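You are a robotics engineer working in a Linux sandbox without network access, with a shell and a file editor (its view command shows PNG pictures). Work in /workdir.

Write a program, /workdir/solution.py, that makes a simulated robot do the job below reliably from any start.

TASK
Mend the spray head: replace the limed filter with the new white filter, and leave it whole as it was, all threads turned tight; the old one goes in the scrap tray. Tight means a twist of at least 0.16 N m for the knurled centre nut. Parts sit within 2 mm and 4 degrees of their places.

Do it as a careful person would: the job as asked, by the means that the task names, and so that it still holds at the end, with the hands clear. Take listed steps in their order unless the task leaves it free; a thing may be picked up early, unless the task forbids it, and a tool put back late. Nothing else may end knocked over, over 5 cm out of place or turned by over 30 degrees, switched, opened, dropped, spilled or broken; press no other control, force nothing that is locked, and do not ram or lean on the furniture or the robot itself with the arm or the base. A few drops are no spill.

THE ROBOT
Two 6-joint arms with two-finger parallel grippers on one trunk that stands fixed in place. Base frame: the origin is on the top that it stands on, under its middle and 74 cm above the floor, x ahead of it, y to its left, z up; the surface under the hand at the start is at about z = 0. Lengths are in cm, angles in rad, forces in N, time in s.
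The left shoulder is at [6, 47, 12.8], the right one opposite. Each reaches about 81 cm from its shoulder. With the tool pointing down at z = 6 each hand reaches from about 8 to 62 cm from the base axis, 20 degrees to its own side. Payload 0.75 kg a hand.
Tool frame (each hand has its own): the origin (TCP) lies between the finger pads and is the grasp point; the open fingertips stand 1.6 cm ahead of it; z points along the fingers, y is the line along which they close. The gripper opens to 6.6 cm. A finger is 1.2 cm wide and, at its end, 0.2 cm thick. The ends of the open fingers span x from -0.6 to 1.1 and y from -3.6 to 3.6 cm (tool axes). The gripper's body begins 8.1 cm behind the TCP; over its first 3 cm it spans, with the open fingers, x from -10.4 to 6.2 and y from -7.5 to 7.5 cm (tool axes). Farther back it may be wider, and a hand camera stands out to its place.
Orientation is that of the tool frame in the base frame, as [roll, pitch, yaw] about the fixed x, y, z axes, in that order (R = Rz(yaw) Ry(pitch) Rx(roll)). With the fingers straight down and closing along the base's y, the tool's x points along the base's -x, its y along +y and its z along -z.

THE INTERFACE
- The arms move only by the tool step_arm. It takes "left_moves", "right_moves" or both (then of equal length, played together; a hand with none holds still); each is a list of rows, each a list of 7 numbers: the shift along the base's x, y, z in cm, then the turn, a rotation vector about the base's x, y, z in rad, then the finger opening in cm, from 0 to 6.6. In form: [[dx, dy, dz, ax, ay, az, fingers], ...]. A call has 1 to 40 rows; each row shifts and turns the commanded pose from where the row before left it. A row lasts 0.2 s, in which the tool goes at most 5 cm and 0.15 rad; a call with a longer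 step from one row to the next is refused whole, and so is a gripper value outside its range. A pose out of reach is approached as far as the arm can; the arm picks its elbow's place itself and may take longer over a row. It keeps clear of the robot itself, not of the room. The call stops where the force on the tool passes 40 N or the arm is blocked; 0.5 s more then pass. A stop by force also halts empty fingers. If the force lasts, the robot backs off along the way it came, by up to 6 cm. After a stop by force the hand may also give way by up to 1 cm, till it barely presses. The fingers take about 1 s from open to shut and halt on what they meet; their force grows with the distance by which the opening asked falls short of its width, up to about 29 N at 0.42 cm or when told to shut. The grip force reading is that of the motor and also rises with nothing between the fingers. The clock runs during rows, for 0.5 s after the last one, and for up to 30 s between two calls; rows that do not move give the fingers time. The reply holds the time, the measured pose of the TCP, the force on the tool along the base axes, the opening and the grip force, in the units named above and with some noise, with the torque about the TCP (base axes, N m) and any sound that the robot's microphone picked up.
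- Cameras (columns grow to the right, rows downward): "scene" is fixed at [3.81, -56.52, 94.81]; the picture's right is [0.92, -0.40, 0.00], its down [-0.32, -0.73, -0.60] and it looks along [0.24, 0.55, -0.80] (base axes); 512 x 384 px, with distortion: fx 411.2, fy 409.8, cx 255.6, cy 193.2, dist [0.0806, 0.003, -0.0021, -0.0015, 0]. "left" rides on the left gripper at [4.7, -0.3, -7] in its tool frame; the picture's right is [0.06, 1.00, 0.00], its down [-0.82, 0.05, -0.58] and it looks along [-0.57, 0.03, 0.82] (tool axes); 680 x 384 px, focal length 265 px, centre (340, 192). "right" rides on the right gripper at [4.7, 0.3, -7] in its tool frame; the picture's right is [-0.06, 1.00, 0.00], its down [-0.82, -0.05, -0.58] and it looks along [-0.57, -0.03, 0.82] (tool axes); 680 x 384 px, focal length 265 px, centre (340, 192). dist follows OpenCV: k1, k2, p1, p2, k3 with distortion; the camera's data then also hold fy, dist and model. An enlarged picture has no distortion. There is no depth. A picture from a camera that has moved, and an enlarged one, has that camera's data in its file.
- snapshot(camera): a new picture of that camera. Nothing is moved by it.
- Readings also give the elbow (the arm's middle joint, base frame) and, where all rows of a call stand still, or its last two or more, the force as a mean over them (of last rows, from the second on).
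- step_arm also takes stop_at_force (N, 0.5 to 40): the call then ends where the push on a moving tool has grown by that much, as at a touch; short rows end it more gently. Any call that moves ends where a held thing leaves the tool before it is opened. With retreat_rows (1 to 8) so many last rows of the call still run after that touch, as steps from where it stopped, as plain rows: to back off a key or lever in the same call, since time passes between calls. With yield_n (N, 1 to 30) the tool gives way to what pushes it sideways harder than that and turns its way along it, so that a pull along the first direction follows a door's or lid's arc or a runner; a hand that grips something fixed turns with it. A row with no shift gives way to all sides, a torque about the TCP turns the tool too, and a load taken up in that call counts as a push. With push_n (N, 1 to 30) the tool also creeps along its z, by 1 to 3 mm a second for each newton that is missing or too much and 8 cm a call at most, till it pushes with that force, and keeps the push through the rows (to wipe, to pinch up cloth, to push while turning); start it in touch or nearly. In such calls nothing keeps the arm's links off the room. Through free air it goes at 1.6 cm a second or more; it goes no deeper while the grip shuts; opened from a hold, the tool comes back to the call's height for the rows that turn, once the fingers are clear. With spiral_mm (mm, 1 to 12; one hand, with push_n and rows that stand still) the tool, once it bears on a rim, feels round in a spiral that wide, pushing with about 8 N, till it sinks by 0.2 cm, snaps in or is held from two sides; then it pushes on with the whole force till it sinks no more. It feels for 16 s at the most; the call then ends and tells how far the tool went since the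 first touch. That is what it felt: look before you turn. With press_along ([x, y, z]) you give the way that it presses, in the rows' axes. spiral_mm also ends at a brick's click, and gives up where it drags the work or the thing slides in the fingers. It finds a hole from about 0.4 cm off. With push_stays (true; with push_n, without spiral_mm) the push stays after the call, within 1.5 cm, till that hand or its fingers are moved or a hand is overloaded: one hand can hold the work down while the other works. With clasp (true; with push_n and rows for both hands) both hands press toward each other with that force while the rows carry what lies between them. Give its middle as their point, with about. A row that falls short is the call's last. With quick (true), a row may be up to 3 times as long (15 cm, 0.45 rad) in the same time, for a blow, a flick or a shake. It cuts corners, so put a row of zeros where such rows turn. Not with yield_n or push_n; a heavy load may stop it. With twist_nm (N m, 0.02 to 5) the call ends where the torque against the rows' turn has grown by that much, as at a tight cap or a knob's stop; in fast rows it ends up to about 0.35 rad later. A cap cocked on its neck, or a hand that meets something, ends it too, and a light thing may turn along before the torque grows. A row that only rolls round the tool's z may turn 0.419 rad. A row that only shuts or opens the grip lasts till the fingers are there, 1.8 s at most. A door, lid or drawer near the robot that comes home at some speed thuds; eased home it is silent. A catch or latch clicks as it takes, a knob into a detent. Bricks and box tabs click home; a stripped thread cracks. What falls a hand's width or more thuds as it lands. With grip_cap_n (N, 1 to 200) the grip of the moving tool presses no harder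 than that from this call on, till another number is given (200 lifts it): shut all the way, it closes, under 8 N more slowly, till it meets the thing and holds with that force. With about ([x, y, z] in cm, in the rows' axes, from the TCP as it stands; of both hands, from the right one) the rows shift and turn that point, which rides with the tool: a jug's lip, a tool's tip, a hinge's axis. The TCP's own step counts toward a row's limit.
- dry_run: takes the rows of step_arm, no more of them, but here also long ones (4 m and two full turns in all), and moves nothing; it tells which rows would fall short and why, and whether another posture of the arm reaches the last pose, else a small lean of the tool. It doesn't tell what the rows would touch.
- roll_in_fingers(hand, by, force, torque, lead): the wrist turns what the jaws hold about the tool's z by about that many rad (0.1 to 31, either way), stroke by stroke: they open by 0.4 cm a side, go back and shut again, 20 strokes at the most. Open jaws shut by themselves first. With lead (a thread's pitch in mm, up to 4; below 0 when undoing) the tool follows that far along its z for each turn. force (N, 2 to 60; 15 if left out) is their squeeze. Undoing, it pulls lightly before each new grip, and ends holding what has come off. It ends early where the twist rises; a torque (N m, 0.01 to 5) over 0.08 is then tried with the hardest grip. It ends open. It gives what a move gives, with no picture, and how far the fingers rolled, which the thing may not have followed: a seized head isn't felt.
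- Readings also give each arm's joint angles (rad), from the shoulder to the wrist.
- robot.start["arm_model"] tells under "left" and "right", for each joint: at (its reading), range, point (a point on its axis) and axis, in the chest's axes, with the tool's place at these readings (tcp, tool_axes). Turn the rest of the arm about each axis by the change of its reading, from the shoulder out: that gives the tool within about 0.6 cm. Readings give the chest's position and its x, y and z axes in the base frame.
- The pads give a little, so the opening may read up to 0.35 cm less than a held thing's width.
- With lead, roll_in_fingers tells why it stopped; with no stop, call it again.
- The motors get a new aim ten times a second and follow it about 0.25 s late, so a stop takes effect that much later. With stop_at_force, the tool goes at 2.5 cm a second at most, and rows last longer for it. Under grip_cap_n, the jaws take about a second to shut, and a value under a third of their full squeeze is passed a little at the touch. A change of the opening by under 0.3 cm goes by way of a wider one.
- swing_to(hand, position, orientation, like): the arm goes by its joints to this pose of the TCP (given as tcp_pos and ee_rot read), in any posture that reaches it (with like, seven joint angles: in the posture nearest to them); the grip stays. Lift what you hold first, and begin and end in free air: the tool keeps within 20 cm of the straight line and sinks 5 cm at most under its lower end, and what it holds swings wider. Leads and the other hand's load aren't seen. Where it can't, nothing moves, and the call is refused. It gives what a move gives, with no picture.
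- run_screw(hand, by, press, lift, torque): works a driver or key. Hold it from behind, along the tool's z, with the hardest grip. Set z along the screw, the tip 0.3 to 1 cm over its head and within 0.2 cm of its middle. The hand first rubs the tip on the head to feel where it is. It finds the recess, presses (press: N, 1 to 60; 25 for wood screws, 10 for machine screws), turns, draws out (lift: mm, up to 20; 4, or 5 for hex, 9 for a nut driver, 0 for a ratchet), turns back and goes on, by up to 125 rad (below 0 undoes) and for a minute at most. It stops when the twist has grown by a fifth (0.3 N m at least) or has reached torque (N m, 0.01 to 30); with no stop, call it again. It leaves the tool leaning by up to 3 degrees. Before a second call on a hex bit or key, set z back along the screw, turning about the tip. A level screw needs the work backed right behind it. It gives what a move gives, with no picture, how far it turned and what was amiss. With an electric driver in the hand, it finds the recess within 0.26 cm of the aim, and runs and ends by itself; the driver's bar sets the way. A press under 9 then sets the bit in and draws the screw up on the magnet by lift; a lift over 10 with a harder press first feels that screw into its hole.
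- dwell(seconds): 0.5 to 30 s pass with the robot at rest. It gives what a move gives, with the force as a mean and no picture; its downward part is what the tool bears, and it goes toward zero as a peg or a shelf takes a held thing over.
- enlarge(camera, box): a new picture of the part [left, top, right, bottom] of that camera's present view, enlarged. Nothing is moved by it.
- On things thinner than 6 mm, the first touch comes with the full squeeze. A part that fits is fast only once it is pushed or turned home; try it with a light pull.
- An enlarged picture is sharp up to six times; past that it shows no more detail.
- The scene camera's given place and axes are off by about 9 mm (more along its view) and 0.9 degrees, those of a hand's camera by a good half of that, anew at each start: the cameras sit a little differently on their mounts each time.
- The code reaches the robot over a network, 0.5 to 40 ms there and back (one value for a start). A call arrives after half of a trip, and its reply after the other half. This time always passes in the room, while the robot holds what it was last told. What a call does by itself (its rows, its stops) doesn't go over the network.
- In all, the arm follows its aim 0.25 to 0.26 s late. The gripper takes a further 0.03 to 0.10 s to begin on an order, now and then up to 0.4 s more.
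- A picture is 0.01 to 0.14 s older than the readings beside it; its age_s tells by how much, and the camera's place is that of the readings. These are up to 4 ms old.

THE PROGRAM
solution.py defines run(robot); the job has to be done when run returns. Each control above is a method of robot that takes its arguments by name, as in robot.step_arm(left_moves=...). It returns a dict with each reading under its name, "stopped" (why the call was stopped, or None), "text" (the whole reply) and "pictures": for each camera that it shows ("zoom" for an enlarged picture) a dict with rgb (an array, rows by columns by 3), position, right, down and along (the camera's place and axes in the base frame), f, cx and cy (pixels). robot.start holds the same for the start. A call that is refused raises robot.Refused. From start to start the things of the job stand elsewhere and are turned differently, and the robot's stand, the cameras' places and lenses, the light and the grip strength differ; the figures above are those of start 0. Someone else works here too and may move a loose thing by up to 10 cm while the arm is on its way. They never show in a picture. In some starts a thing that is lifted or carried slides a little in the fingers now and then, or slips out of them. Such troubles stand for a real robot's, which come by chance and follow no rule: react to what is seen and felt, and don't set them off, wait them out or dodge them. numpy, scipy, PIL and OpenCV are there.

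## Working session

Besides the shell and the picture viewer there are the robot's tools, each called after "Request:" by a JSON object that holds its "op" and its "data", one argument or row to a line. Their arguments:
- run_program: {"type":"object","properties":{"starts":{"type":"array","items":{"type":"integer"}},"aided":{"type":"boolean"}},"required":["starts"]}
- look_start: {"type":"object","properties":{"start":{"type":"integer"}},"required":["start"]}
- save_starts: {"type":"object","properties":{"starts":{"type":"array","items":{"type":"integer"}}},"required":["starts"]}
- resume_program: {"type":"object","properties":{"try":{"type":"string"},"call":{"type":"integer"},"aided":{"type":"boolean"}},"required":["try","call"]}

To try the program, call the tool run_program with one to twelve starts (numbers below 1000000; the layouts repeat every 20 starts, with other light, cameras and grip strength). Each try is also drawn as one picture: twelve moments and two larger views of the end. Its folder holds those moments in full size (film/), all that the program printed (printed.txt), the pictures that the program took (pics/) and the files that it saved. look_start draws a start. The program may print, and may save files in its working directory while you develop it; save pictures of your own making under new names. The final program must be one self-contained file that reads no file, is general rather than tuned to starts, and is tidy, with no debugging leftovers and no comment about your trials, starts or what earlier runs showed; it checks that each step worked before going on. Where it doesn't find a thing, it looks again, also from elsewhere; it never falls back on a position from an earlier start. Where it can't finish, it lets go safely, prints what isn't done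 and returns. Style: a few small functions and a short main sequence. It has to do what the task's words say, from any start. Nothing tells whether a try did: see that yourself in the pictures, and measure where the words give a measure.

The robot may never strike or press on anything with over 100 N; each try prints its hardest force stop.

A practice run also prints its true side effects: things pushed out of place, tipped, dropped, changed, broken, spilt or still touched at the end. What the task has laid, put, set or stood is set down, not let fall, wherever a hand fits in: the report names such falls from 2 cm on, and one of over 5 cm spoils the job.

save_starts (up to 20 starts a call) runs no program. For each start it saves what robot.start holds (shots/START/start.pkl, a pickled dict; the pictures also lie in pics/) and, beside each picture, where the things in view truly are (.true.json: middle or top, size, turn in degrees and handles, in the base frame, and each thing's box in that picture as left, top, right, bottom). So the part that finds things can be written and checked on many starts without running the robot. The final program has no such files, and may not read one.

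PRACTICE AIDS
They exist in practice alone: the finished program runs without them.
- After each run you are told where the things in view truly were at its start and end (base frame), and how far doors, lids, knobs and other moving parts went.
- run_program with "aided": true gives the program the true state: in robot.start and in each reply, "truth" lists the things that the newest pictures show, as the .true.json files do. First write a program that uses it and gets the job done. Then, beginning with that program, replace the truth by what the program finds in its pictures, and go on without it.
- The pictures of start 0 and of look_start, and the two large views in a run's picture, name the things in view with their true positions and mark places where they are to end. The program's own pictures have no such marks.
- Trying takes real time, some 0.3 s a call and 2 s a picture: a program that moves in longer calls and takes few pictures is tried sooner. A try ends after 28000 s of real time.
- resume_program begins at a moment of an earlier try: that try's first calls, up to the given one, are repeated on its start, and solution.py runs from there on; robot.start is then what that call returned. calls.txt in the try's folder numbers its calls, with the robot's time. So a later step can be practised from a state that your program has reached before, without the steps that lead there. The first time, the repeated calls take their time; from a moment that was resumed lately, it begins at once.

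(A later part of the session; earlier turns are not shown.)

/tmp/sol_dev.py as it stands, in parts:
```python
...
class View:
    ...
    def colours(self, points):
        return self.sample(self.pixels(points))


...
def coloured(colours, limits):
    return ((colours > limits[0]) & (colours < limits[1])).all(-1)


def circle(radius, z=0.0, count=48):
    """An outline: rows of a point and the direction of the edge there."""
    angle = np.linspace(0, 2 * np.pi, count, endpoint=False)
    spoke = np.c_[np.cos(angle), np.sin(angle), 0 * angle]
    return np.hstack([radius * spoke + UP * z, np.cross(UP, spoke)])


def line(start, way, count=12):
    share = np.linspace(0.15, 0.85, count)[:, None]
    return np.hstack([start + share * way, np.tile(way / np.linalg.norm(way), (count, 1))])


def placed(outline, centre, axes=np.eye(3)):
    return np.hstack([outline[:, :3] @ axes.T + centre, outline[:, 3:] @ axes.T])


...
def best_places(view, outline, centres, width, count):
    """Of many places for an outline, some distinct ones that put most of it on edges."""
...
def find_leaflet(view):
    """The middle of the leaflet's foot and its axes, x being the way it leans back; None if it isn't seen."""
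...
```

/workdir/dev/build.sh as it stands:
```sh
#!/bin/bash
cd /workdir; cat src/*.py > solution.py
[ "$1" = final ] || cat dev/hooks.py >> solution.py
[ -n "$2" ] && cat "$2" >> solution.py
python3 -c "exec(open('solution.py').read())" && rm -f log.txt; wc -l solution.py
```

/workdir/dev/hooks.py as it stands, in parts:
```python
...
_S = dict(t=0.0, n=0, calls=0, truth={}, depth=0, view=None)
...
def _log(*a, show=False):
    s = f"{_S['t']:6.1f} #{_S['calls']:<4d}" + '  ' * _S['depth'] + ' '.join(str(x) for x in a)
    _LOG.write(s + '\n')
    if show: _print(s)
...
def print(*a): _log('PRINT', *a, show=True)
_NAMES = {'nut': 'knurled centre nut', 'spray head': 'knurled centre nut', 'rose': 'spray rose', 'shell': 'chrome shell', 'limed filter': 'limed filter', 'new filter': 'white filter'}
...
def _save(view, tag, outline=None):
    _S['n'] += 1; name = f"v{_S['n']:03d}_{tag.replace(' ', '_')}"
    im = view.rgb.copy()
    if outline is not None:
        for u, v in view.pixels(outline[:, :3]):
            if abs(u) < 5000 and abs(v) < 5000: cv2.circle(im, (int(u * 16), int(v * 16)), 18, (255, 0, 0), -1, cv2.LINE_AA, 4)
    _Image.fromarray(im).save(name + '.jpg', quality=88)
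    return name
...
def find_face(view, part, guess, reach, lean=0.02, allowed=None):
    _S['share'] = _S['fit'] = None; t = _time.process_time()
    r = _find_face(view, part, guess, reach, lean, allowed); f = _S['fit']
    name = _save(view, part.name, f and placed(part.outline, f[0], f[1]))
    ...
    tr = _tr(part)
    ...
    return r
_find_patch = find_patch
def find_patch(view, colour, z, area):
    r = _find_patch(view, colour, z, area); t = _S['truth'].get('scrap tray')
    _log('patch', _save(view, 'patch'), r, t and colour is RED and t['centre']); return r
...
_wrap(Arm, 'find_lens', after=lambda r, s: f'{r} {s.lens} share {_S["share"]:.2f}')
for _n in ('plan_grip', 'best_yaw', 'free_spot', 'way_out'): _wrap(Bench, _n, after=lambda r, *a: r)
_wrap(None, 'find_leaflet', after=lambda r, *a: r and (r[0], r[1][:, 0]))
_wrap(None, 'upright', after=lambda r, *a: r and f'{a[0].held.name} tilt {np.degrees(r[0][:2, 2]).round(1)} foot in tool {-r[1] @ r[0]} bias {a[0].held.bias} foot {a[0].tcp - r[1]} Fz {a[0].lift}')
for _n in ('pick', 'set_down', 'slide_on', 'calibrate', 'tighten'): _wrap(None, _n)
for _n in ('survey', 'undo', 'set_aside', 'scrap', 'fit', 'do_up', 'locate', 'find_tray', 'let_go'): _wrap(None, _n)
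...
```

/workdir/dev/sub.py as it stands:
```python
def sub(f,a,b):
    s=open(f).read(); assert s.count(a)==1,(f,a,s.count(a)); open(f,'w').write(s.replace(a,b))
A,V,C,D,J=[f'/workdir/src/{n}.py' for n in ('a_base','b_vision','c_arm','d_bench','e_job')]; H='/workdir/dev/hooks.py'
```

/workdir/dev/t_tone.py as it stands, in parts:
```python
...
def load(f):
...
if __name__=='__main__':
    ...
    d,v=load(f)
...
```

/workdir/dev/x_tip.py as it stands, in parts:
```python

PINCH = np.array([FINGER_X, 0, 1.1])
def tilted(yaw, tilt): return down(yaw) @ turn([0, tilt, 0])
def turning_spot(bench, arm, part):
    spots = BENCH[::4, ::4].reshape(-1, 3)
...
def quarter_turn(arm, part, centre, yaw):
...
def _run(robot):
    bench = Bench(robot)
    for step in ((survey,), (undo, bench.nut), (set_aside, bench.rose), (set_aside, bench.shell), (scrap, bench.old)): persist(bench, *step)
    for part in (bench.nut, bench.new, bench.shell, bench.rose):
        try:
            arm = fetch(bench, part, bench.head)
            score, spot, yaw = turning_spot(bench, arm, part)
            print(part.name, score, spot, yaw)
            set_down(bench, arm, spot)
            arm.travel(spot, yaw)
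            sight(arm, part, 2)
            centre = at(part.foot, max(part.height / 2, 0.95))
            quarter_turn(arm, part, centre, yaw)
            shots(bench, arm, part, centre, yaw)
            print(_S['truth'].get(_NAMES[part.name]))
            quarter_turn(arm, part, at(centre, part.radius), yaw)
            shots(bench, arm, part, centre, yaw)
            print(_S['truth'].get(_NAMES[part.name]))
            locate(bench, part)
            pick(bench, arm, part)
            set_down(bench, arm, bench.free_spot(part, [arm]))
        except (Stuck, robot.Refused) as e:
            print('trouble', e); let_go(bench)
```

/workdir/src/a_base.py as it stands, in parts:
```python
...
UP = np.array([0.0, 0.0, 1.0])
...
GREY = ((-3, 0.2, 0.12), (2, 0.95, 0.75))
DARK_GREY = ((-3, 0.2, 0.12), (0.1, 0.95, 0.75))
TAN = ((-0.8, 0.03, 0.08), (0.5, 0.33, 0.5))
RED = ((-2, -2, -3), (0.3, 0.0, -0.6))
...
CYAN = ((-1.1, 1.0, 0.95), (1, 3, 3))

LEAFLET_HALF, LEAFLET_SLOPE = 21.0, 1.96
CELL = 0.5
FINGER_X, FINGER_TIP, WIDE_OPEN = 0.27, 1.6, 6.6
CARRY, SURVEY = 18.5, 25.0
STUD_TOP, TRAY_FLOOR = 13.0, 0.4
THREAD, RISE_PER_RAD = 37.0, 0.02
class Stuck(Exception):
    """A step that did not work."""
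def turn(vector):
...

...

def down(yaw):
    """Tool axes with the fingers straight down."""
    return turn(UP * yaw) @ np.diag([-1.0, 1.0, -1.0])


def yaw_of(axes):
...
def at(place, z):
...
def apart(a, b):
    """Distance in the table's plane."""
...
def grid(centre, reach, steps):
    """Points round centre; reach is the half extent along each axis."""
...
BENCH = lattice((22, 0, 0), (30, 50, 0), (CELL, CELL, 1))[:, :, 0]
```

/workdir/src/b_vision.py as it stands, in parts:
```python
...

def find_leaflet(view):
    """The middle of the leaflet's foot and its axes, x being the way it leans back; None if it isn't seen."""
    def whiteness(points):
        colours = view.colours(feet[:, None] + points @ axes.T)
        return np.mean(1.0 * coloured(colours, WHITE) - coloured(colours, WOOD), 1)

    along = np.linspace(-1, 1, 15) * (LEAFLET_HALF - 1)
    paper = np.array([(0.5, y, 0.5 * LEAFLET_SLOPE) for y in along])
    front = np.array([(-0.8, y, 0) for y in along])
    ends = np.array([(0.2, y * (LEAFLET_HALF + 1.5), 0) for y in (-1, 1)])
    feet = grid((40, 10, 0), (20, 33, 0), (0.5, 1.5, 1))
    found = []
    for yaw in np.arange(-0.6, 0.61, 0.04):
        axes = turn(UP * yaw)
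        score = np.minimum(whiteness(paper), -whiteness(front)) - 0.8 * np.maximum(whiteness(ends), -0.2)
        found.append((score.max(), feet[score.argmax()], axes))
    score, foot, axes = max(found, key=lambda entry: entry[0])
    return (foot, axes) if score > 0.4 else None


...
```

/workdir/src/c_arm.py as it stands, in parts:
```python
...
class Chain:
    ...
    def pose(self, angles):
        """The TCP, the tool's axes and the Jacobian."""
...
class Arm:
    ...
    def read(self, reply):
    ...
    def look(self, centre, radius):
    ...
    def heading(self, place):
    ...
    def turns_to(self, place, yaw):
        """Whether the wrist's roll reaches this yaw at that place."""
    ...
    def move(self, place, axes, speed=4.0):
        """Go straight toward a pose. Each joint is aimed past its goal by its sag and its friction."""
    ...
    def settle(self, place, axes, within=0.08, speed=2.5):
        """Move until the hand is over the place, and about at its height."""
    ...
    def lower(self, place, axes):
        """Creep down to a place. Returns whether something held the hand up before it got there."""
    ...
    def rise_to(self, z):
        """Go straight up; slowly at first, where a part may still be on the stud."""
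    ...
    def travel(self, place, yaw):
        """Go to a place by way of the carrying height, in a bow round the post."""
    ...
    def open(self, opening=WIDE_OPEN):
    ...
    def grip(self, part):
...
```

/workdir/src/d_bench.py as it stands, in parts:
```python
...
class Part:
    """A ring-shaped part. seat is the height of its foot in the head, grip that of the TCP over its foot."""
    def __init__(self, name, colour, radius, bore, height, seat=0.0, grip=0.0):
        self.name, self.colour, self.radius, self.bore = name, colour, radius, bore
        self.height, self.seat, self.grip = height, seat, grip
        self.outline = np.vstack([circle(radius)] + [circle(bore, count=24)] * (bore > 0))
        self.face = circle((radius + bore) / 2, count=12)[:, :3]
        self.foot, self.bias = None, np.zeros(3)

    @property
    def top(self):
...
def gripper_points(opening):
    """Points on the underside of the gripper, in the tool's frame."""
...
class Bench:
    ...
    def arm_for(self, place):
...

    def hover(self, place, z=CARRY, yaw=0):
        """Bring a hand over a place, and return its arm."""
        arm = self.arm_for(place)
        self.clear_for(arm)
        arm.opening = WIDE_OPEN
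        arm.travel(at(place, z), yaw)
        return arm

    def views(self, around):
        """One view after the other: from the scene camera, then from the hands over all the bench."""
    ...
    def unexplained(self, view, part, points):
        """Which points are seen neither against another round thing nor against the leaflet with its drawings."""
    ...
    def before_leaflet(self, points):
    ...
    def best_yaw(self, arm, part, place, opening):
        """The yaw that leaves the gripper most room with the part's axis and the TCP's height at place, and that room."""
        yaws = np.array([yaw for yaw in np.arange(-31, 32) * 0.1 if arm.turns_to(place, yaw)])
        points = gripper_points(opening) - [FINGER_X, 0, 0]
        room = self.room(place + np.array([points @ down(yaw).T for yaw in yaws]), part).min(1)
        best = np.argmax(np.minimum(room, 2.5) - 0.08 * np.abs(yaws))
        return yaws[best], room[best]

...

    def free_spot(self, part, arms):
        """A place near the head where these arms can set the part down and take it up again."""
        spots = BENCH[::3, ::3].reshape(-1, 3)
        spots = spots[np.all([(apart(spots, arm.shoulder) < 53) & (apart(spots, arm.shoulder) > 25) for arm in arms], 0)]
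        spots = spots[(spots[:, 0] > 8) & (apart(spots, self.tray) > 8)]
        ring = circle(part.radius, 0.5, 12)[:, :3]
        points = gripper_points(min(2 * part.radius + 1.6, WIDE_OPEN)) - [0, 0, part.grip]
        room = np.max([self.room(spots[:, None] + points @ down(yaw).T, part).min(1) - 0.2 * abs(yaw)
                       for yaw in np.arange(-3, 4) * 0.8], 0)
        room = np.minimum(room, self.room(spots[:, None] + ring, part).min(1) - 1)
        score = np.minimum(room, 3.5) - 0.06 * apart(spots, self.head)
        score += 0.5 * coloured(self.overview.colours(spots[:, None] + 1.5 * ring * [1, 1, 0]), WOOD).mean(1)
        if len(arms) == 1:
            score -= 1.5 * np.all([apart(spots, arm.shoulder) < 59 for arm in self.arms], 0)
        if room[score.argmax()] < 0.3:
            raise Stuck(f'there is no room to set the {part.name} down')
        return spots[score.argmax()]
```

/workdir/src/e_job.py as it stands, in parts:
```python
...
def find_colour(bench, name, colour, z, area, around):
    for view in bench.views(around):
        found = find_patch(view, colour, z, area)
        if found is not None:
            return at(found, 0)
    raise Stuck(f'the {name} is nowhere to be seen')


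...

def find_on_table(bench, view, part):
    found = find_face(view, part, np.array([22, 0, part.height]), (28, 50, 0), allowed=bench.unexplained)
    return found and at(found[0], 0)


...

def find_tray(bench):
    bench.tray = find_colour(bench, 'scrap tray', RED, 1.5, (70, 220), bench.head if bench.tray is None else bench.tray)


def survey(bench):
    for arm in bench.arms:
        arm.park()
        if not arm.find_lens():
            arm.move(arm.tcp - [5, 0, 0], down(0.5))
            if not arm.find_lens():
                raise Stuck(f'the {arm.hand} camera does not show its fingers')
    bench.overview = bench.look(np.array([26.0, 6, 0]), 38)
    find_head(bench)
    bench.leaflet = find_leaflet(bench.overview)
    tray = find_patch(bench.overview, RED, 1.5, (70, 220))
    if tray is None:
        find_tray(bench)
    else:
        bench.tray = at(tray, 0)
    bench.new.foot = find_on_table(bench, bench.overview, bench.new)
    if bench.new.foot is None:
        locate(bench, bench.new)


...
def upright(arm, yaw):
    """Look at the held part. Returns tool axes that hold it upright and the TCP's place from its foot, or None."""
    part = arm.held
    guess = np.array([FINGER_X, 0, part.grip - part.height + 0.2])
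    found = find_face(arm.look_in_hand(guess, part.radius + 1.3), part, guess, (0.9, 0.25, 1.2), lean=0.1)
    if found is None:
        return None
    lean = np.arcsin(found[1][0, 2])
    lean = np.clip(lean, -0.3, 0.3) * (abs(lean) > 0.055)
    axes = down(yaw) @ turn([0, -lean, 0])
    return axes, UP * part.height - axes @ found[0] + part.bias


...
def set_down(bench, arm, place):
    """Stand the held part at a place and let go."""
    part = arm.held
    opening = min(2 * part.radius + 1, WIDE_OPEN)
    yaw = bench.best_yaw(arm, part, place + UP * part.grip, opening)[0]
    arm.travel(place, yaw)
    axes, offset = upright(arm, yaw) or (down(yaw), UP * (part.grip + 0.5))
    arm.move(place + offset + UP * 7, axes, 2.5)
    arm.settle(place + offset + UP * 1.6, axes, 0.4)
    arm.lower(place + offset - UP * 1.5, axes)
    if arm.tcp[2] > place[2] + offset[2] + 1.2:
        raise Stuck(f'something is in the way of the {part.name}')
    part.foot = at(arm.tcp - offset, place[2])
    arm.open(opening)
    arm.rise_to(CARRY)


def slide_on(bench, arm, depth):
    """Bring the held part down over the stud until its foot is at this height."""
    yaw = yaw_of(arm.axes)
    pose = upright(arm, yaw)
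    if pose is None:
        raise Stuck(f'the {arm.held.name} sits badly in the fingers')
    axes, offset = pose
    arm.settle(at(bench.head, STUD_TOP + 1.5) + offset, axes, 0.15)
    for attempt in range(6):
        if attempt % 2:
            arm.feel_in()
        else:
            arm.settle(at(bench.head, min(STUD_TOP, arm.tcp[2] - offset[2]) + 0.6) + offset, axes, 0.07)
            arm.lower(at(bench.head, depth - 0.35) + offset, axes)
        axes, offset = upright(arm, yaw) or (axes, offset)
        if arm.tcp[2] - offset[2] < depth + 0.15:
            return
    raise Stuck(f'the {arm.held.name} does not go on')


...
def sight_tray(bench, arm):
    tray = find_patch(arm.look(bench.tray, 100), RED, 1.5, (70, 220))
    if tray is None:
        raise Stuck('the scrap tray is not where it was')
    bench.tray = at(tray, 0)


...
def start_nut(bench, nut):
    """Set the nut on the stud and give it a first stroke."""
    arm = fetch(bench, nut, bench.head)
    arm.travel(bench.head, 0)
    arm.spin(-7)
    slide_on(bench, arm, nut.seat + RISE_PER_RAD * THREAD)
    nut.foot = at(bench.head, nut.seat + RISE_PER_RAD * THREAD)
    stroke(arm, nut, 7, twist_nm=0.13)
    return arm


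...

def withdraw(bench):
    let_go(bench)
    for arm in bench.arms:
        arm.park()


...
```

```bash
cd /workdir && python3 - <<'E'
exec(open('dev/sub.py').read())
s=open(V).read()
i=s.index("def find_patch("); j=s.index("def find_leaflet(")
s=s[:i]+'''def side_outline(part, yaw, towards):
    """The outline of a part that lies with its axis along yaw, seen from the given direction."""
    axis = turn(UP * yaw)[:, 0]
    side = np.cross(axis, towards) / np.linalg.norm(np.cross(axis, towards))
    rims = np.vstack([circle(part.radius, end * part.height / 2, 32) for end in (-1, 1)])
    flanks = [line(np.array([0, way * part.radius, -part.height / 2]), UP * part.height, 8) for way in (-1, 1)]
    return placed(np.vstack([rims[rims[:, 0] > 0.1], *flanks]), 0, np.c_[np.cross(side, axis), side, axis])


def find_lying(view, part, guess, reach):
    """The middle of a part that lies on its side within reach of guess, and the yaw of its axis; or None."""
    centres, fits = grid(guess, (reach, reach, 0), (0.12, 0.12, 1)), []
    centres = centres[coloured(view.colours(centres[:, None] + UP * part.radius), part.flank)[:, 0]]
    for yaw in np.arange(16) * np.pi / 16 if len(centres) else ():
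        outline = side_outline(part, yaw, view.position - guess)
        start, = best_places(view, outline, centres, 0.1, 1)
        centre, axes, share = fit_outline(view, outline, start, (1, 1, 0.2, 1e-4, 1e-4, 0.1))
        fits.append((share, *centre, yaw + yaw_of(-axes)))
    share, *centre, yaw = max(fits, default=(0, 0))
    return (np.array(centre), yaw) if share > 0.7 else None


def find_patches(view, colour, z, area):
    """The feet of the patches of a colour at height z over the bench whose areas lie in a range, largest first."""
    cells = at(BENCH, z)
    mask = coloured(view.colours(cells), colour).astype(np.uint8)
    count, labels = cv2.connectedComponents(cv2.dilate(mask, np.ones((7, 7), np.uint8)))
    patches = sorted((cells[(labels == label) & (mask > 0)] for label in range(count)), key=len, reverse=True)
    return [at(patch.mean(0), 0) for patch in patches if area[0] < len(patch) * CELL ** 2 < area[1]]


'''+s[j:]
open(V,'w').write(s)
sub(D,"        self.outline = np.vstack([circle(radius)]","        self.flank = TAN if colour is TAN else GREY\n        self.outline = np.vstack([circle(radius)]")
E
cat dev/vt.py | head -20
cat > dev/t_lying.py <<'E'
import sys,time
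exec(open('/workdir/dev/t_tone.py').read().split("if __name__")[0])
PP={'nut':(GREY,1.31,.425,1.4),'rose':(DARK_GREY,2.68,.55,1.4),'shell':(GREY,2.65,2.36,3),'limed filter':(TAN,1.63,.535,2.5),'new filter':(CYAN,1.63,.535,2.5)}
N={'nut': 'knurled centre nut','rose': 'spray rose', 'shell': 'chrome shell', 'limed filter': 'limed filter', 'new filter': 'white filter'}
_f=fit_outline; S=[]
def fit_outline(*a):
    r=_f(*a); S.append(r[2]); return r
for f in sorted(glob.glob('runs/028_*/v*lying*.pkl')):
    d,v=load(f); p=Part(d['part'],*PP[d['part']]); t=d['truth'].get(N[p.name])
    S.clear(); t0=time.time(); r=find_lying(v,p,at(d['guess'],p.radius),2)
    print(f[9:], t and (t['centre'],t['tilt'],t['yaw']), r and (r[0].round(2),round(np.degrees(r[1]))), np.round(max(S,default=0),2), round(time.time()-t0,1), [x[:2].round(1).tolist() for x in find_patches(v,p.flank,1.8*p.radius,(0.6,3*p.radius*p.height))] if v.f<300 else '')
E
python3 dev/t_lying.py | cut -c1-200
```

```text
import pickle,sys,glob,time,os
from PIL import Image
exec(open('/workdir/src/a_base.py').read()); exec(open('/workdir/src/b_vision.py').read())
np.set_printoptions(precision=3,suppress=True,linewidth=170)
sys.path.insert(0,'/workdir/dev'); from lay import things
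def ld(f):
    r=pickle.load(open(f,'rb')); return list(r['pictures'].values())[0], r
def given(pic): return View(pic,np.array(pic['position']),axes_of(pic))
def draw(pic,view,outs,name=None,scale=1):
    im=cv2.resize(pic['rgb'],None,fx=scale,fy=scale,interpolation=cv2.INTER_CUBIC).copy()
    for i,o in enumerate(outs):
        for u,v in (view.pixels(o[:,:3])+.5)*scale-.5:
            if abs(u)<5000 and abs(v)<5000: cv2.circle(im,(int(u*16),int(v*16)),16,[(255,0,0),(0,255,0),(255,0,255),(0,255,255)][i%4],-1,cv2.LINE_AA,4)
    if name: Image.fromarray(im).save(name)
    return im
def sheet(ims,cols,name='/workdir/pics/m.png'):
    h=max(i.shape[0] for i in ims); w=max(i.shape[1] for i in ims); W=np.zeros((h*((len(ims)+cols-1)//cols),w*cols,3),np.uint8)
    for k,i in enumerate(ims): W[k//cols*h:k//cols*h+i.shape[0],k%cols*w:k%cols*w+i.shape[1]]=i
    Image.fromarray(W).save(name)
exec(open('/workdir/src/c_arm.py').read())
start60/v047_lying_nut.pkl ([10.1, 17.4, 1.4], 90, -172.0) None 0.7 2.0 []
start60/v048_lying_nut.pkl ([10.1, 17.4, 1.4], 90, -172.0) (array([10.21, 17.5 ,  0.98]), 98) 0.86 2.3 
start60/v049_lying_nut.pkl ([10.1, 17.4, 1.4], 90, -172.0) (array([10.1 , 17.49,  0.96]), 96) 0.77 2.5 
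start60/v050_lying_nut.pkl ([10.1, 17.4, 1.4], 90, -172.0) (array([10.11, 17.42,  0.92]), 98) 0.75 2.6 
start60/v051_lying_nut.pkl ([10.1, 17.4, 1.4], 90, -172.0) (array([10.09, 17.52,  0.91]), 96) 0.93 2.4 
start60/v054_lying_nut.pkl ([10.1, 17.5, 0.7], 180, 113.0) None 0.51 2.2 [[10.0, 17.6], [4.1, 27.9]]
start60/v055_lying_nut.pkl ([10.1, 17.5, 0.7], 180, 113.0) None 0.42 2.2 
start60/v056_lying_nut.pkl ([10.1, 17.5, 0.7], 180, 113.0) None 0.51 2.3 
start60/v057_lying_nut.pkl ([10.1, 17.5, 0.7], 180, 113.0) None 0.51 2.7 
start60/v058_lying_nut.pkl ([10.1, 17.5, 0.7], 180, 113.0) None 0.49 2.4 
start60/v078_lying_shell.pkl ([10.2, 22.1, 2.7], 89, -124.0) None 0.61 2.4 [[11.7, 21.4]]
start60/v079_lying_shell.pkl ([10.2, 22.1, 2.7], 89, -124.0) (array([10.21, 22.13,  2.42]), 145) 0.71 2.2 
start60/v080_lying_shell.pkl ([10.2, 22.1, 2.7], 89, -124.0) (array([10.25, 22.05,  2.2 ]), 144) 0.76 2.1 
start60/v081_lying_shell.pkl ([10.2, 22.1, 2.7], 89, -124.0) None 0.68 2.3 
start60/v082_lying_shell.pkl ([10.2, 22.1, 2.7], 89, -124.0) (array([10.23, 22.18,  2.37]), 145) 0.82 1.9 
start60/v085_lying_shell.pkl ([10.2, 21.6, 1.5], 180, -169.0) None 0.28 2.4 []
start60/v086_lying_shell.pkl ([10.2, 21.6, 1.5], 180, -169.0) None 0.17 1.5 
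start60/v087_lying_shell.pkl ([10.2, 21.6, 1.5], 180, -169.0) None 0.27 1.8 
start60/v088_lying_shell.pkl ([10.2, 21.6, 1.5], 180, -169.0) None 0.25 1.9 
start60/v089_lying_shell.pkl ([10.2, 21.6, 1.5], 180, -169.0) None 0.25 2.0 
start60/v103_lying_rose.pkl ([33.1, 36.9, 0.7], 0, -96.0) None 0.43 2.0 [[41.6, 49.5]]
start60/v104_lying_rose.pkl ([33.1, 36.9, 0.7], 0, -96.0) None 0.35 2.2 
start60/v105_lying_rose.pkl ([33.1, 36.9, 0.7], 0, -96.0) None 0.28 1.8 
start60/v106_lying_rose.pkl ([33.1, 36.9, 0.7], 0, -96.0) None 0.3 2.2 
start60/v107_lying_rose.pkl ([33.1, 36.9, 0.7], 0, -96.0) None 0.23 2.0 
start74/v043_lying_nut.pkl ([32.2, 43.8, 1.4], 90, -97.0) (array([32.23, 43.88,  1.34]), 174) 0.98 2.2 [[32.4, 44.0]]
start74/v044_lying_nut.pkl ([32.2, 43.8, 1.4], 90, -97.0) (array([32.25, 43.81,  1.27]), -8) 0.73 2.4 
start74/v045_lying_nut.pkl ([32.2, 43.8, 1.4], 90, -97.0) (array([32.26, 43.77,  1.18]), 171) 0.74 1.9 
start74/v046_lying_nut.pkl ([32.2, 43.8, 1.4], 90, -97.0) (array([32.22, 43.76,  1.28]), 172) 0.76 2.5 
start74/v047_lying_nut.pkl ([32.2, 43.8, 1.4], 90, -97.0) (array([32.26, 44.01,  0.87]), -7) 0.81 2.0 
start74/v050_lying_nut.pkl ([32.4, 44.0, 0.7], 180, -111.0) None 0.48 2.3 [[32.2, 44.1]]
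start74/v051_lying_nut.pkl ([32.4, 44.0, 0.7], 180, -111.0) None 0.44 2.2 
start74/v052_lying_nut.pkl ([32.4, 44.0, 0.7], 180, -111.0) None 0.47 2.1 
start74/v053_lying_nut.pkl ([32.4, 44.0, 0.7], 180, -111.0) None 0.45 2.0 
start74/v054_lying_nut.pkl ([32.4, 44.0, 0.7], 180, -111.0) None 0.45 1.6 
start74/v068_lying_new_filter.pkl ([32.3, 44.1, 1.7], 90, -97.0) (array([32.24, 44.13,  1.83]), 172) 0.83 2.5 [[32.2, 44.2], [30.9, 32.1], [30.9, 12.5]]
start74/v069_lying_new_filter.pkl ([32.3, 44.1, 1.7], 90, -97.0) (array([32.34, 44.15,  1.38]), 173) 0.98 2.6 
start74/v070_lying_new_filter.pkl ([32.3, 44.1, 1.7], 90, -97.0) (array([32.38, 44.16,  1.45]), 173) 0.96 2.5 
start74/v071_lying_new_filter.pkl ([32.3, 44.1, 1.7], 90, -97.0) (array([32.42, 44.13,  1.43]), 173) 0.98 2.7 
start74/v072_lying_new_filter.pkl ([32.3, 44.1, 1.7], 90, -97.0) (array([32.32, 44.27,  1.44]), 173) 1.0 1.5 
start74/v075_lying_new_filter.pkl ([32.6, 44.0, 1.4], 174, -116.0) None 0.52 2.1 [[30.9, 31.8], [32.2, 44.1], [31.1, 12.8]]
start74/v076_lying_new_filter.pkl ([32.6, 44.0, 1.4], 174, -116.0) None 0.36 2.3 
start74/v077_lying_new_filter.pkl ([32.6, 44.0, 1.4], 174, -116.0) None 0.36 2.6 
start74/v078_lying_new_filter.pkl ([32.6, 44.0, 1.4], 174, -116.0) None 0.35 2.7 
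start74/v079_lying_new_filter.pkl ([32.6, 44.0, 1.4], 174, -116.0) None 0.39 2.6 
start74/v093_lying_shell.pkl ([31.0, 31.1, 1.5], 0, -90.0) None 0.11 1.4 []
start74/v094_lying_shell.pkl ([31.0, 31.1, 1.5], 0, -90.0) None 0.51 2.5 [[47.7, 36.5], [46.2, 47.7]]
start74/v095_lying_shell.pkl ([31.0, 31.1, 1.5], 0, -90.0) None 0.54 2.6 [[47.7, 36.8], [46.2, 47.8]]
start74/v096_lying_shell.pkl ([31.0, 31.1, 1.5], 0, -90.0) None 0.56 2.3 
start74/v097_lying_shell.pkl ([31.0, 31.1, 1.5], 0, -90.0) None 0.48 2.0 
```

```bash
cd /workdir && python3 - <<'E'
exec(open('dev/sub.py').read())
sub(V,"return (np.array(centre), yaw) if share > 0.7 else None","return (np.array(centre), yaw) if share > 0.62 else None")
sub(A,'''def down(yaw):
    """Tool axes with the fingers straight down."""
    return turn(UP * yaw) @ np.diag([-1.0, 1.0, -1.0])
''','''def down(yaw, tilt=0.0):
    """Tool axes with the fingers down; a tilt above 0 swings them back, about the line along which they close."""
    return turn(UP * yaw) @ np.diag([-1.0, 1.0, -1.0]) @ turn([0, tilt, 0])
''')
sub(A,"CARRY, SURVEY =","PINCH = np.array([FINGER_X, 0, 1.1])\nTILT_BACK, TILT_AHEAD = 0.58, -0.87\nCARRY, SURVEY =")
sub(J,"axes = down(yaw) @ turn([0, -lean, 0])","axes = down(yaw, -lean)")
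sub(D,"        self.foot, self.bias = None, np.zeros(3)\n","        self.foot, self.bias = None, np.zeros(3)\n        self.lying, self.yaw = False, 0.0\n")
sub(D,'''    def free_spot(self, part, arms):
        """A place near the head where these arms can set the part down and take it up again."""
        spots = BENCH[::3, ::3].reshape(-1, 3)
        spots = spots[np.all([(apart(spots, arm.shoulder) < 53) & (apart(spots, arm.shoulder) > 25) for arm in arms], 0)]
        spots = spots[(spots[:, 0] > 8) & (apart(spots, self.tray) > 8)]
''','''    def spots(self, arms, reach):
        spots = BENCH[::3, ::3].reshape(-1, 3)
        spots = spots[np.all([(apart(spots, arm.shoulder) < reach) & (apart(spots, arm.shoulder) > 25) for arm in arms], 0)]
        return spots[(spots[:, 0] > 8) & (apart(spots, self.tray) > 8)]

    def tilted_room(self, part, place, yaw, tilt):
        return self.room(place + (gripper_points(WIDE_OPEN) - PINCH) @ down(yaw, tilt).T, part).min()

    def turning_place(self, arm, part):
        """A place and a yaw with room to tilt the gripper both ways; aslant to the arm, so that its wrist stays bent."""
        def merit(place):
            room = min(self.tilted_room(part, place[0] + UP, place[1], tilt) for tilt in (TILT_BACK, TILT_AHEAD))
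            return min(room, 3.5) - 0.05 * apart(place[0], self.head)

        return max(((spot, arm.heading(spot) + swing) for spot in self.spots([arm], 45) for swing in (-1.5, -0.8, 0.8, 1.5)), key=merit)

    def free_spot(self, part, arms):
        """A place near the head where these arms can set the part down and take it up again."""
        spots = self.spots(arms, 53)
''')
sub(J,'''        found = find_patch(view, colour, z, area)
        if found is not None:
            return at(found, 0)
''','''        for place in find_patches(view, colour, z, area):
            return place
''')
s=open(J).read()
i=s.index("def find_on_table("); j=s.index("def find_tray(")
s=s[:i]+'''def examine(bench, arm, part, place, reach):
    """Look for a part near a place on the table, standing or lying. Returns whether it is there."""
    view = arm.look(place + UP, part.radius + reach + 1)
    found = find_face(view, part, at(place, part.height), (reach, reach, 0.8), 0.04, bench.unexplained)
    if found is not None:
        part.foot, part.lying = found[0] - UP * part.height, False
    else:
        found = find_lying(view, part, at(place, part.radius), reach)
        if found is not None:
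            part.foot, part.lying = at(found[0], 0), True
            part.yaw = found[1] + np.pi * round((part.yaw - found[1]) / np.pi)
    return found is not None


def likely_places(bench, view, part):
    """Places on the table where a view shows what may be the part."""
    found = find_face(view, part, np.array([22, 0, part.height]), (28, 50, 0), allowed=bench.unexplained)
    if found is not None:
        yield at(found[0], 0)
    z = 1.8 * part.radius
    for place in find_patches(view, part.flank, z, (0.6, 3 * part.radius * part.height)):
        if bench.unexplained(view, part, place + UP * z) and bench.room(place + UP, part) > 0.5 and bench.in_reach(place):
            yield place


def locate(bench, part):
    """Find a part anew: on the stud if it was last known near it, or else anywhere on the table."""
    around = bench.head if part.foot is None else part.foot
    if apart(around, bench.head) < 6:
        top = at(bench.head, part.seat + part.height + 1.2)
        found = find_face(bench.hover(bench.head).look(top, 5), part, top, (0.9, 0.9, 1.7), lean=0.1)
        if found is not None and found[0][2] > top[2] - 1.7:
            part.foot, part.lying = found[0] - UP * part.height, False
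            return
    tried = []
    for view in chain([bench.hover(around).look(at(around, 0), 100)], bench.views(around)):
        for place in likely_places(bench, view, part):
            if sum(apart(place, other) < 2 for other in tried) < 2:
                tried.append(place)
                if examine(bench, bench.hover(place), part, place, 4):
                    return
    raise Stuck(f'the {part.name} is nowhere to be seen')


'''+s[j:]
open(J,'w').write(s)
sub(J,'''    tray = find_patch(bench.overview, RED, 1.5, (70, 220))
    if tray is None:
        find_tray(bench)
    else:
        bench.tray = at(tray, 0)
    bench.new.foot = find_on_table(bench, bench.overview, bench.new)
    if bench.new.foot is None:
        locate(bench, bench.new)
''','''    bench.tray = next(iter(find_patches(bench.overview, *TRAY)), None)
    if bench.tray is None:
        find_tray(bench)
    found = find_face(bench.overview, bench.new, np.array([22, 0, bench.new.height]), (28, 50, 0), allowed=bench.unexplained)
    if found is None:
        locate(bench, bench.new)
    else:
        bench.new.foot = at(found[0], 0)
''')
sub(J,"'scrap tray', RED, 1.5, (70, 220), bench.head","'scrap tray', *TRAY, bench.head")
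sub(J,'''    tray = find_patch(arm.look(bench.tray, 100), RED, 1.5, (70, 220))
    if tray is None:
        raise Stuck('the scrap tray is not where it was')
    bench.tray = at(tray, 0)
''','''    found = find_patches(arm.look(bench.tray, 100), *TRAY)
    if not found:
        raise Stuck('the scrap tray is not where it was')
    bench.tray = found[0]
''')
sub(A,"\nLEAFLET_HALF,","\n# The colour, the height and the range of area of the scrap tray, as seen from above.\nTRAY = RED, 1.5, (70, 220)\nLEAFLET_HALF,")
sub(D,'''    def hover(self''','''    def in_reach(self, place):
        return 13 < apart(self.arm_for(place).shoulder, place) < 58

    def hover(self''')
sub(J,'''def slide_on(bench, arm, depth):
    """Bring the held part down over the stud until its foot is at this height."""''','''def quarter_turn(bench, part):
    """Take a part from the table, tilt it so that the end which points along its yaw rises, and put it down again."""
    def merit(pose):
        return min(bench.tilted_room(part, middle, *pose), 1) + 0.5 * pose[1] + 0.5 * (pose[0] == part.yaw)

    arm, middle = bench.hover(part.foot), at(part.foot, part.radius if part.lying else 0.95)
    yaws = [yaw for yaw in (part.yaw, part.yaw + np.pi) if arm.turns_to(middle, yaw)]
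    part.yaw, tilt = max(((yaw, share * TILT_BACK) for yaw in yaws for share in (0, 0.5, 1)), key=merit)
    axes = down(part.yaw, tilt)
    arm.travel(middle, part.yaw)
    arm.opening = min(2 * part.radius + 1.4, WIDE_OPEN)
    arm.move(middle + UP * 10 - axes @ PINCH, axes)
    arm.settle(part.top + UP * 3.5 - axes @ PINCH, axes, 0.2)
    if not examine(bench, arm, part, part.foot, 1.5) or abs(np.sin(part.yaw - yaw_of(axes))) > 0.2:
        raise Stuck(f'the {part.name} is not where it was')
    arm.settle(part.top + UP * 3 - axes @ PINCH, axes, 0.15)
    arm.lower(at(part.foot, middle[2]) - axes @ PINCH, axes)
    arm.grip(part)
    place, part.yaw = bench.turning_place(arm, part)
    arm.rise_to(CARRY)
    arm.travel(place, part.yaw)
    axes = down(part.yaw, TILT_AHEAD)
    arm.move(place + UP * 10 - axes @ PINCH, axes)
    arm.settle(place + UP * (part.radius + 2) - axes @ PINCH, axes, 0.3)
    arm.lower(place - axes @ PINCH, axes)
    part.foot = place
    arm.open(2 * part.radius + 1)
    arm.rise_to(12)
    arm.move(at(place, CARRY), down(part.yaw))


def slide_on(bench, arm, depth):
    """Bring the held part down over the stud until its foot is at this height. Returns how much deeper it went."""''')
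sub(J,"arm.lower(at(bench.head, depth - 0.35) + offset, axes)","arm.lower(at(bench.head, depth - 0.6) + offset, axes)")
sub(J,'''        if arm.tcp[2] - offset[2] < depth + 0.15:
            return
''','''        if arm.tcp[2] - offset[2] < depth + 0.15:
            return depth + offset[2] - arm.tcp[2]
''')
sub(J,'''    slide_on(bench, arm, nut.seat + RISE_PER_RAD * THREAD)
    nut.foot = at(bench.head, nut.seat + RISE_PER_RAD * THREAD)
''','''    if slide_on(bench, arm, nut.seat + RISE_PER_RAD * THREAD) > 0.4:
        # Both faces of the nut look alike, but it only takes the thread one way up.
        arm.rise_to(CARRY)
        place, nut.yaw = bench.turning_place(arm, nut)
        set_down(bench, arm, place)
        quarter_turn(bench, nut)
        raise Stuck('the nut slid past the start of the thread, so it is being turned over')
    nut.foot = at(bench.head, nut.seat + RISE_PER_RAD * THREAD)
''')
sub(J,'''def withdraw(bench):''','''def recover(bench, part):
    """Find a part, and stand it up if it lies on its side."""
    for _ in range(3):
        locate(bench, part)
        if not part.lying:
            return
        quarter_turn(bench, part)
    raise Stuck(f'the {part.name} does not stay standing')


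def withdraw(bench):''')
sub(J,"                    locate(bench, part)\n                if step","                    recover(bench, part)\n                if step")
sub(J,"for attempt in range(6):\n        try:","for attempt in range(8):\n        try:")
sub(H,'''_find_patch = find_patch
def find_patch(view, colour, z, area):
    r = _find_patch(''','''_find_lying = find_lying
def find_lying(view, part, guess, reach):
    _S['share'] = _S['fit'] = None; r = _find_lying(view, part, guess, reach); tr = _S['truth'].get(_NAMES.get(part.name))
    _log('lying', _save(view, 'lying'), r, 'share', _S['share'], tr and (tr['centre'], tr['tilt'], tr['yaw'])); return r
_find_patch = find_patches
def find_patches(view, colour, z, area):
    r = _find_patch(''')
sub(H,"'free_spot', 'way_out')","'free_spot', 'way_out', 'turning_place')")
sub(H,"'calibrate', 'tighten')","'calibrate', 'tighten', 'quarter_turn')")
E
dev/build.sh dev
```

```text
1283 solution.py
```

Request:
{"op": "run_program", "data": {
  "starts": [72,67,12,6],
  "aided": true
}}

```text
start 72: the program ran to its end; ended at 518 s after 406 calls; force stops 0; side effects: none; picture: runs/029_start72/film.png
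truly, at the start (base frame, cm): white filter middle [24.2, -5.1, 1.3], turned -24.0 degrees; chrome shell middle [20.8, 9.0, 9.3], turned -90.0 degrees; spray rose middle [20.8, 9.0, 11.1], turned -90.0 degrees; knurled centre nut middle [20.8, 9.0, 12.5], turned -90.0 degrees; scrap tray top [12.9, -13.7, 0.4], turned -111.0 degrees; leaflet middle [48.5, 12.0, 13.3], turned -80.0 degrees; scrap tray middle [12.9, -13.7, 1.5], turned -111.0 degrees
truly, at the end (base frame, cm): chrome shell middle [20.8, 9.1, 9.3], turned -51.0 degrees; spray rose middle [20.8, 9.1, 11.1], turned -29.0 degrees; knurled centre nut middle [20.8, 9.0, 12.5], turned -20.0 degrees; limed filter middle [12.9, -13.2, 1.7], turned 2.0 degrees; scrap tray top [12.9, -13.7, 0.4], turned -111.0 degrees; descaler carton middle [51.8, 66.0, 3.0], turned -85.0 degrees; leaflet middle [48.5, 12.0, 13.3], turned -80.0 degrees; scrap tray middle [12.9, -13.7, 1.5], turned -111.0 degrees
 517.9 #406 PRINT The spray head is mended.
 517.9 #406 END cpu 47

start 67: the program ran to its end; ended at 524 s after 429 calls; force stops 0; side effects: none; picture: runs/029_start67/film.png
truly, at the start (base frame, cm): white filter middle [3.3, -12.5, 1.3], turned -73.0 degrees; chrome shell middle [15.8, 14.0, 9.3], turned -90.0 degrees; spray rose middle [15.8, 14.0, 11.1], turned -90.0 degrees; knurled centre nut middle [15.8, 14.0, 12.5], turned -90.0 degrees; scrap tray top [19.4, -17.0, 0.4], turned -86.0 degrees; leaflet middle [38.7, 15.3, 13.3], turned -107.0 degrees; scrap tray middle [19.4, -17.0, 1.5], turned -86.0 degrees
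truly, at the end (base frame, cm): chrome shell middle [15.9, 14.0, 9.3], turned -90.0 degrees; spray rose middle [15.9, 14.0, 11.1], turned -65.0 degrees; knurled centre nut middle [15.8, 14.0, 12.5], turned -17.0 degrees; limed filter middle [19.2, -16.6, 1.7], turned -84.0 degrees; scrap tray top [19.5, -17.0, 0.4], turned -86.0 degrees; leaflet middle [38.7, 15.3, 13.3], turned -107.0 degrees; descaler carton middle [46.8, 71.0, 3.0], turned -85.0 degrees; scrap tray middle [19.5, -17.0, 1.5], turned -86.0 degrees
 374.9 #309 PRINT Trouble: the rose is not where it was.
 524.4 #429 PRINT The spray head is mended.
 524.4 #429 END cpu 50

start 12: the program ran to its end; ended at 469 s after 371 calls; force stops 0; side effects: none; picture: runs/029_start12/film.png
truly, at the start (base frame, cm): white filter middle [24.2, -5.1, 1.3], turned -24.0 degrees; chrome shell middle [20.8, 9.0, 9.3], turned -90.0 degrees; spray rose middle [20.8, 9.0, 11.1], turned -90.0 degrees; knurled centre nut middle [20.8, 9.0, 12.5], turned -90.0 degrees; scrap tray top [12.9, -13.7, 0.4], turned -111.0 degrees; leaflet middle [48.5, 12.0, 13.3], turned -80.0 degrees; scrap tray middle [12.9, -13.7, 1.5], turned -111.0 degrees
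truly, at the end (base frame, cm): chrome shell middle [20.8, 9.0, 9.3], turned -91.0 degrees; spray rose middle [20.8, 9.0, 11.1], turned -101.0 degrees; knurled centre nut middle [20.8, 9.0, 12.5], turned -17.0 degrees; limed filter middle [12.2, -13.7, 1.7], turned -96.0 degrees; scrap tray top [12.9, -13.7, 0.4], turned -111.0 degrees; descaler carton middle [51.8, 66.0, 3.0], turned -85.0 degrees; leaflet middle [48.5, 12.0, 13.3], turned -80.0 degrees; scrap tray middle [12.9, -13.7, 1.5], turned -111.0 degrees
 468.8 #371 PRINT The spray head is mended.
 468.8 #371 END cpu 45

start 6: the program ran to its end; ended at 468 s after 370 calls; force stops 0; side effects: none; picture: runs/029_start6/film.png
truly, at the start (base frame, cm): white filter middle [16.3, 8.1, 1.3], turned 126.0 degrees; chrome shell middle [25.8, 19.0, 9.3], turned -90.0 degrees; spray rose middle [25.8, 19.0, 11.1], turned -90.0 degrees; knurled centre nut middle [25.8, 19.0, 12.5], turned -90.0 degrees; scrap tray top [18.4, -8.0, 0.4], turned -75.0 degrees; leaflet middle [51.3, 27.7, 13.3], turned -84.0 degrees
truly, at the end (base frame, cm): chrome shell middle [25.8, 18.9, 9.3], turned -91.0 degrees; spray rose middle [25.8, 19.0, 11.1], turned -92.0 degrees; knurled centre nut middle [25.8, 19.0, 12.5], turned -16.0 degrees; limed filter middle [18.2, -8.1, 1.7], turned -90.0 degrees; scrap tray top [18.4, -7.9, 0.4], turned -75.0 degrees; leaflet middle [51.3, 27.7, 13.3], turned -84.0 degrees
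 468.3 #370 PRINT The spray head is mended.
 468.3 #370 END cpu 44
```

```bash
cd /workdir && ls runs/029_start6/pics | head -8; ls pics | head -30; cat start0/pics/000_scene.json | head -c 1500; ls shots/0/pics; python3 -c "
import json;d=json.load(open('shots/0/pics/'+[f for f in __import__('os').listdir('shots/0/pics') if 'scene.true' in f][0]));print(json.dumps(d)[:2500])"
```

```text
000_left.json
000_left.png
000_right.json
000_right.png
000_scene.json
000_scene.png
004_zoom.json
004_zoom.png
all_scene.png
m.png
m1.png
{"position": [3.81, -56.52, 94.81], "right": [0.915, -0.4033, 0.0], "down": [-0.3212, -0.7288, -0.6047], "along": [0.2439, 0.5534, -0.7964], "f": 411.2, "cx": 255.6, "cy": 193.2, "fy": 409.8, "dist": [0.0806, 0.003, -0.0021, -0.0015, 0], "model": "radial", "age_s": 0.089}000_left.json
000_left.png
000_left.true.json
000_right.json
000_right.png
000_right.true.json
000_scene.json
000_scene.png
000_scene.true.json
{"time_s": 0.0, "things": [{"name": "white filter", "centre": [30.4, 3.5, 1.3], "size": [3.3, 3.3, 2.5], "yaw": -171.0, "tilt": 0, "foot_top_z": [0.0, 2.5], "box": [244, 188, 256, 203]}, {"name": "chrome shell", "centre": [30.8, 19.0, 9.3], "size": [5.4, 5.4, 3.0], "yaw": -90.0, "tilt": 0, "foot_top_z": [7.8, 10.8], "box": [219, 137, 239, 149]}, {"name": "spray rose", "centre": [30.8, 19.0, 11.1], "size": [5.5, 5.5, 1.4], "yaw": -90.0, "tilt": 0, "foot_top_z": [10.4, 11.8], "box": [218, 125, 238, 142]}, {"name": "knurled centre nut", "centre": [30.8, 19.0, 12.5], "size": [2.7, 2.7, 1.4], "yaw": -90.0, "tilt": 0, "foot_top_z": [11.8, 13.2], "box": [223, 125, 233, 135]}, {"name": "scrap tray", "top": [21.0, -8.6, 0.4], "size": [10.4, 9.4], "yaw": -115.0}, {"name": "leaflet", "centre": [59.9, 22.5, 13.3], "size": [42.0, 19.3, 26.5], "yaw": -83.0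, "tilt": 0, "foot_top_z": [0.0, 26.5], "box": [251, 7, 392, 181]}]}
```

```bash
cd /workdir && python3 - <<'E'
from PIL import Image
import glob
a=Image.open('runs/029_start6/pics/'+sorted(f.split('/')[-1] for f in glob.glob('runs/029_start6/pics/*zoom.png'))[2]); print(a.size)
b=Image.open('runs/028_start60/v078_lying_shell.jpg').rotate(180)
W=Image.new('RGB',(1400,780)); W.paste(a.resize((1024,768),Image.BICUBIC).crop((0,0,700,768)),(0,0)); W.paste(b.crop((190,0,540,130)).resize((700,260),Image.BICUBIC),(700,0))
c=Image.open('runs/029_start6/'+sorted(f.split('/')[-1] for f in glob.glob('runs/029_start6/*spray_head.jpg'))[-1]); W.paste(c,(700,300)); W.save('pics/m.png')
E
```

```text
(512, 384)
```

View /workdir/pics/m.png

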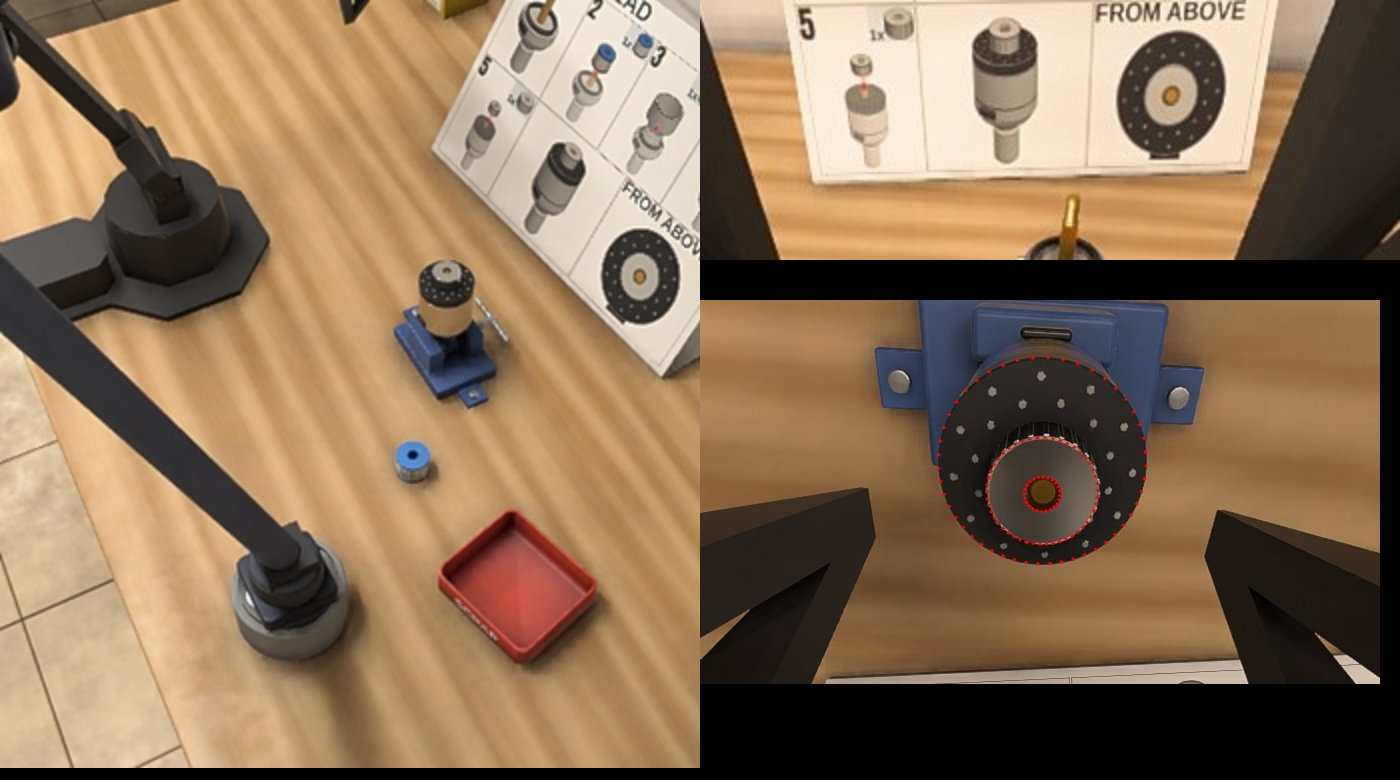

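```bash
cd /workdir && python3 - <<'E'
exec(open('dev/sub.py').read())
sub(D,"best = np.argmax(np.minimum(room, 2.5) - 0.08 * np.abs(yaws))","best = np.argmax(np.minimum(room, 2.5) - 0.08 * np.abs(yaws) + (np.abs(yaws - part.yaw) < 0.05))")
sub(J,"    part.foot = at(arm.tcp - offset, place[2])\n","    part.foot, part.yaw = at(arm.tcp - offset, place[2]), yaw\n")
sub(J,'''        place, nut.yaw = bench.turning_place(arm, nut)
        set_down(bench, arm, place)
''','''        place, yaw = bench.turning_place(arm, nut)
        set_down(bench, arm, place)
        nut.yaw = yaw
''')
E
cat > dev/x_drop.py <<'E'

_rng = np.random.default_rng()
_dropped = []
_WHO = list(_rng.choice(['nut', 'nut', 'nut', 'new filter', 'new filter', 'limed filter', 'shell', 'rose'], 3))
_pick = pick
def pick(bench, arm, part):
    _pick(bench, arm, part)
    if part.name in _WHO and _dropped.count(part.name) < _WHO.count(part.name) and _rng.random() < 0.7:
        _dropped.append(part.name)
        for _ in range(200):
            place = bench.head + np.r_[_rng.uniform(-18, 18, 2), 0]
            if 25 < apart(place, arm.shoulder) < 50 and place[0] > 10 and bench.room(at(place, 4), part) > 3 and bench.before_leaflet(place) > 10: break
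        yaw = arm.heading(place) + 1.0
        arm.travel(place, yaw)
        tilt = _rng.uniform(0.2, 1.0) * (0.4 if part is bench.rose else 1)
        arm.move(at(place, CARRY - 2), down(yaw, -tilt))
        arm.open()
        arm.move(at(place, CARRY), down(yaw))
        part.foot = at(place, 0)
        raise Stuck(f'INJECTED drop of the {part.name} at {place} tilt {tilt:.1f}')
E
dev/build.sh dev dev/x_drop.py
```

```text
1304 solution.py
```

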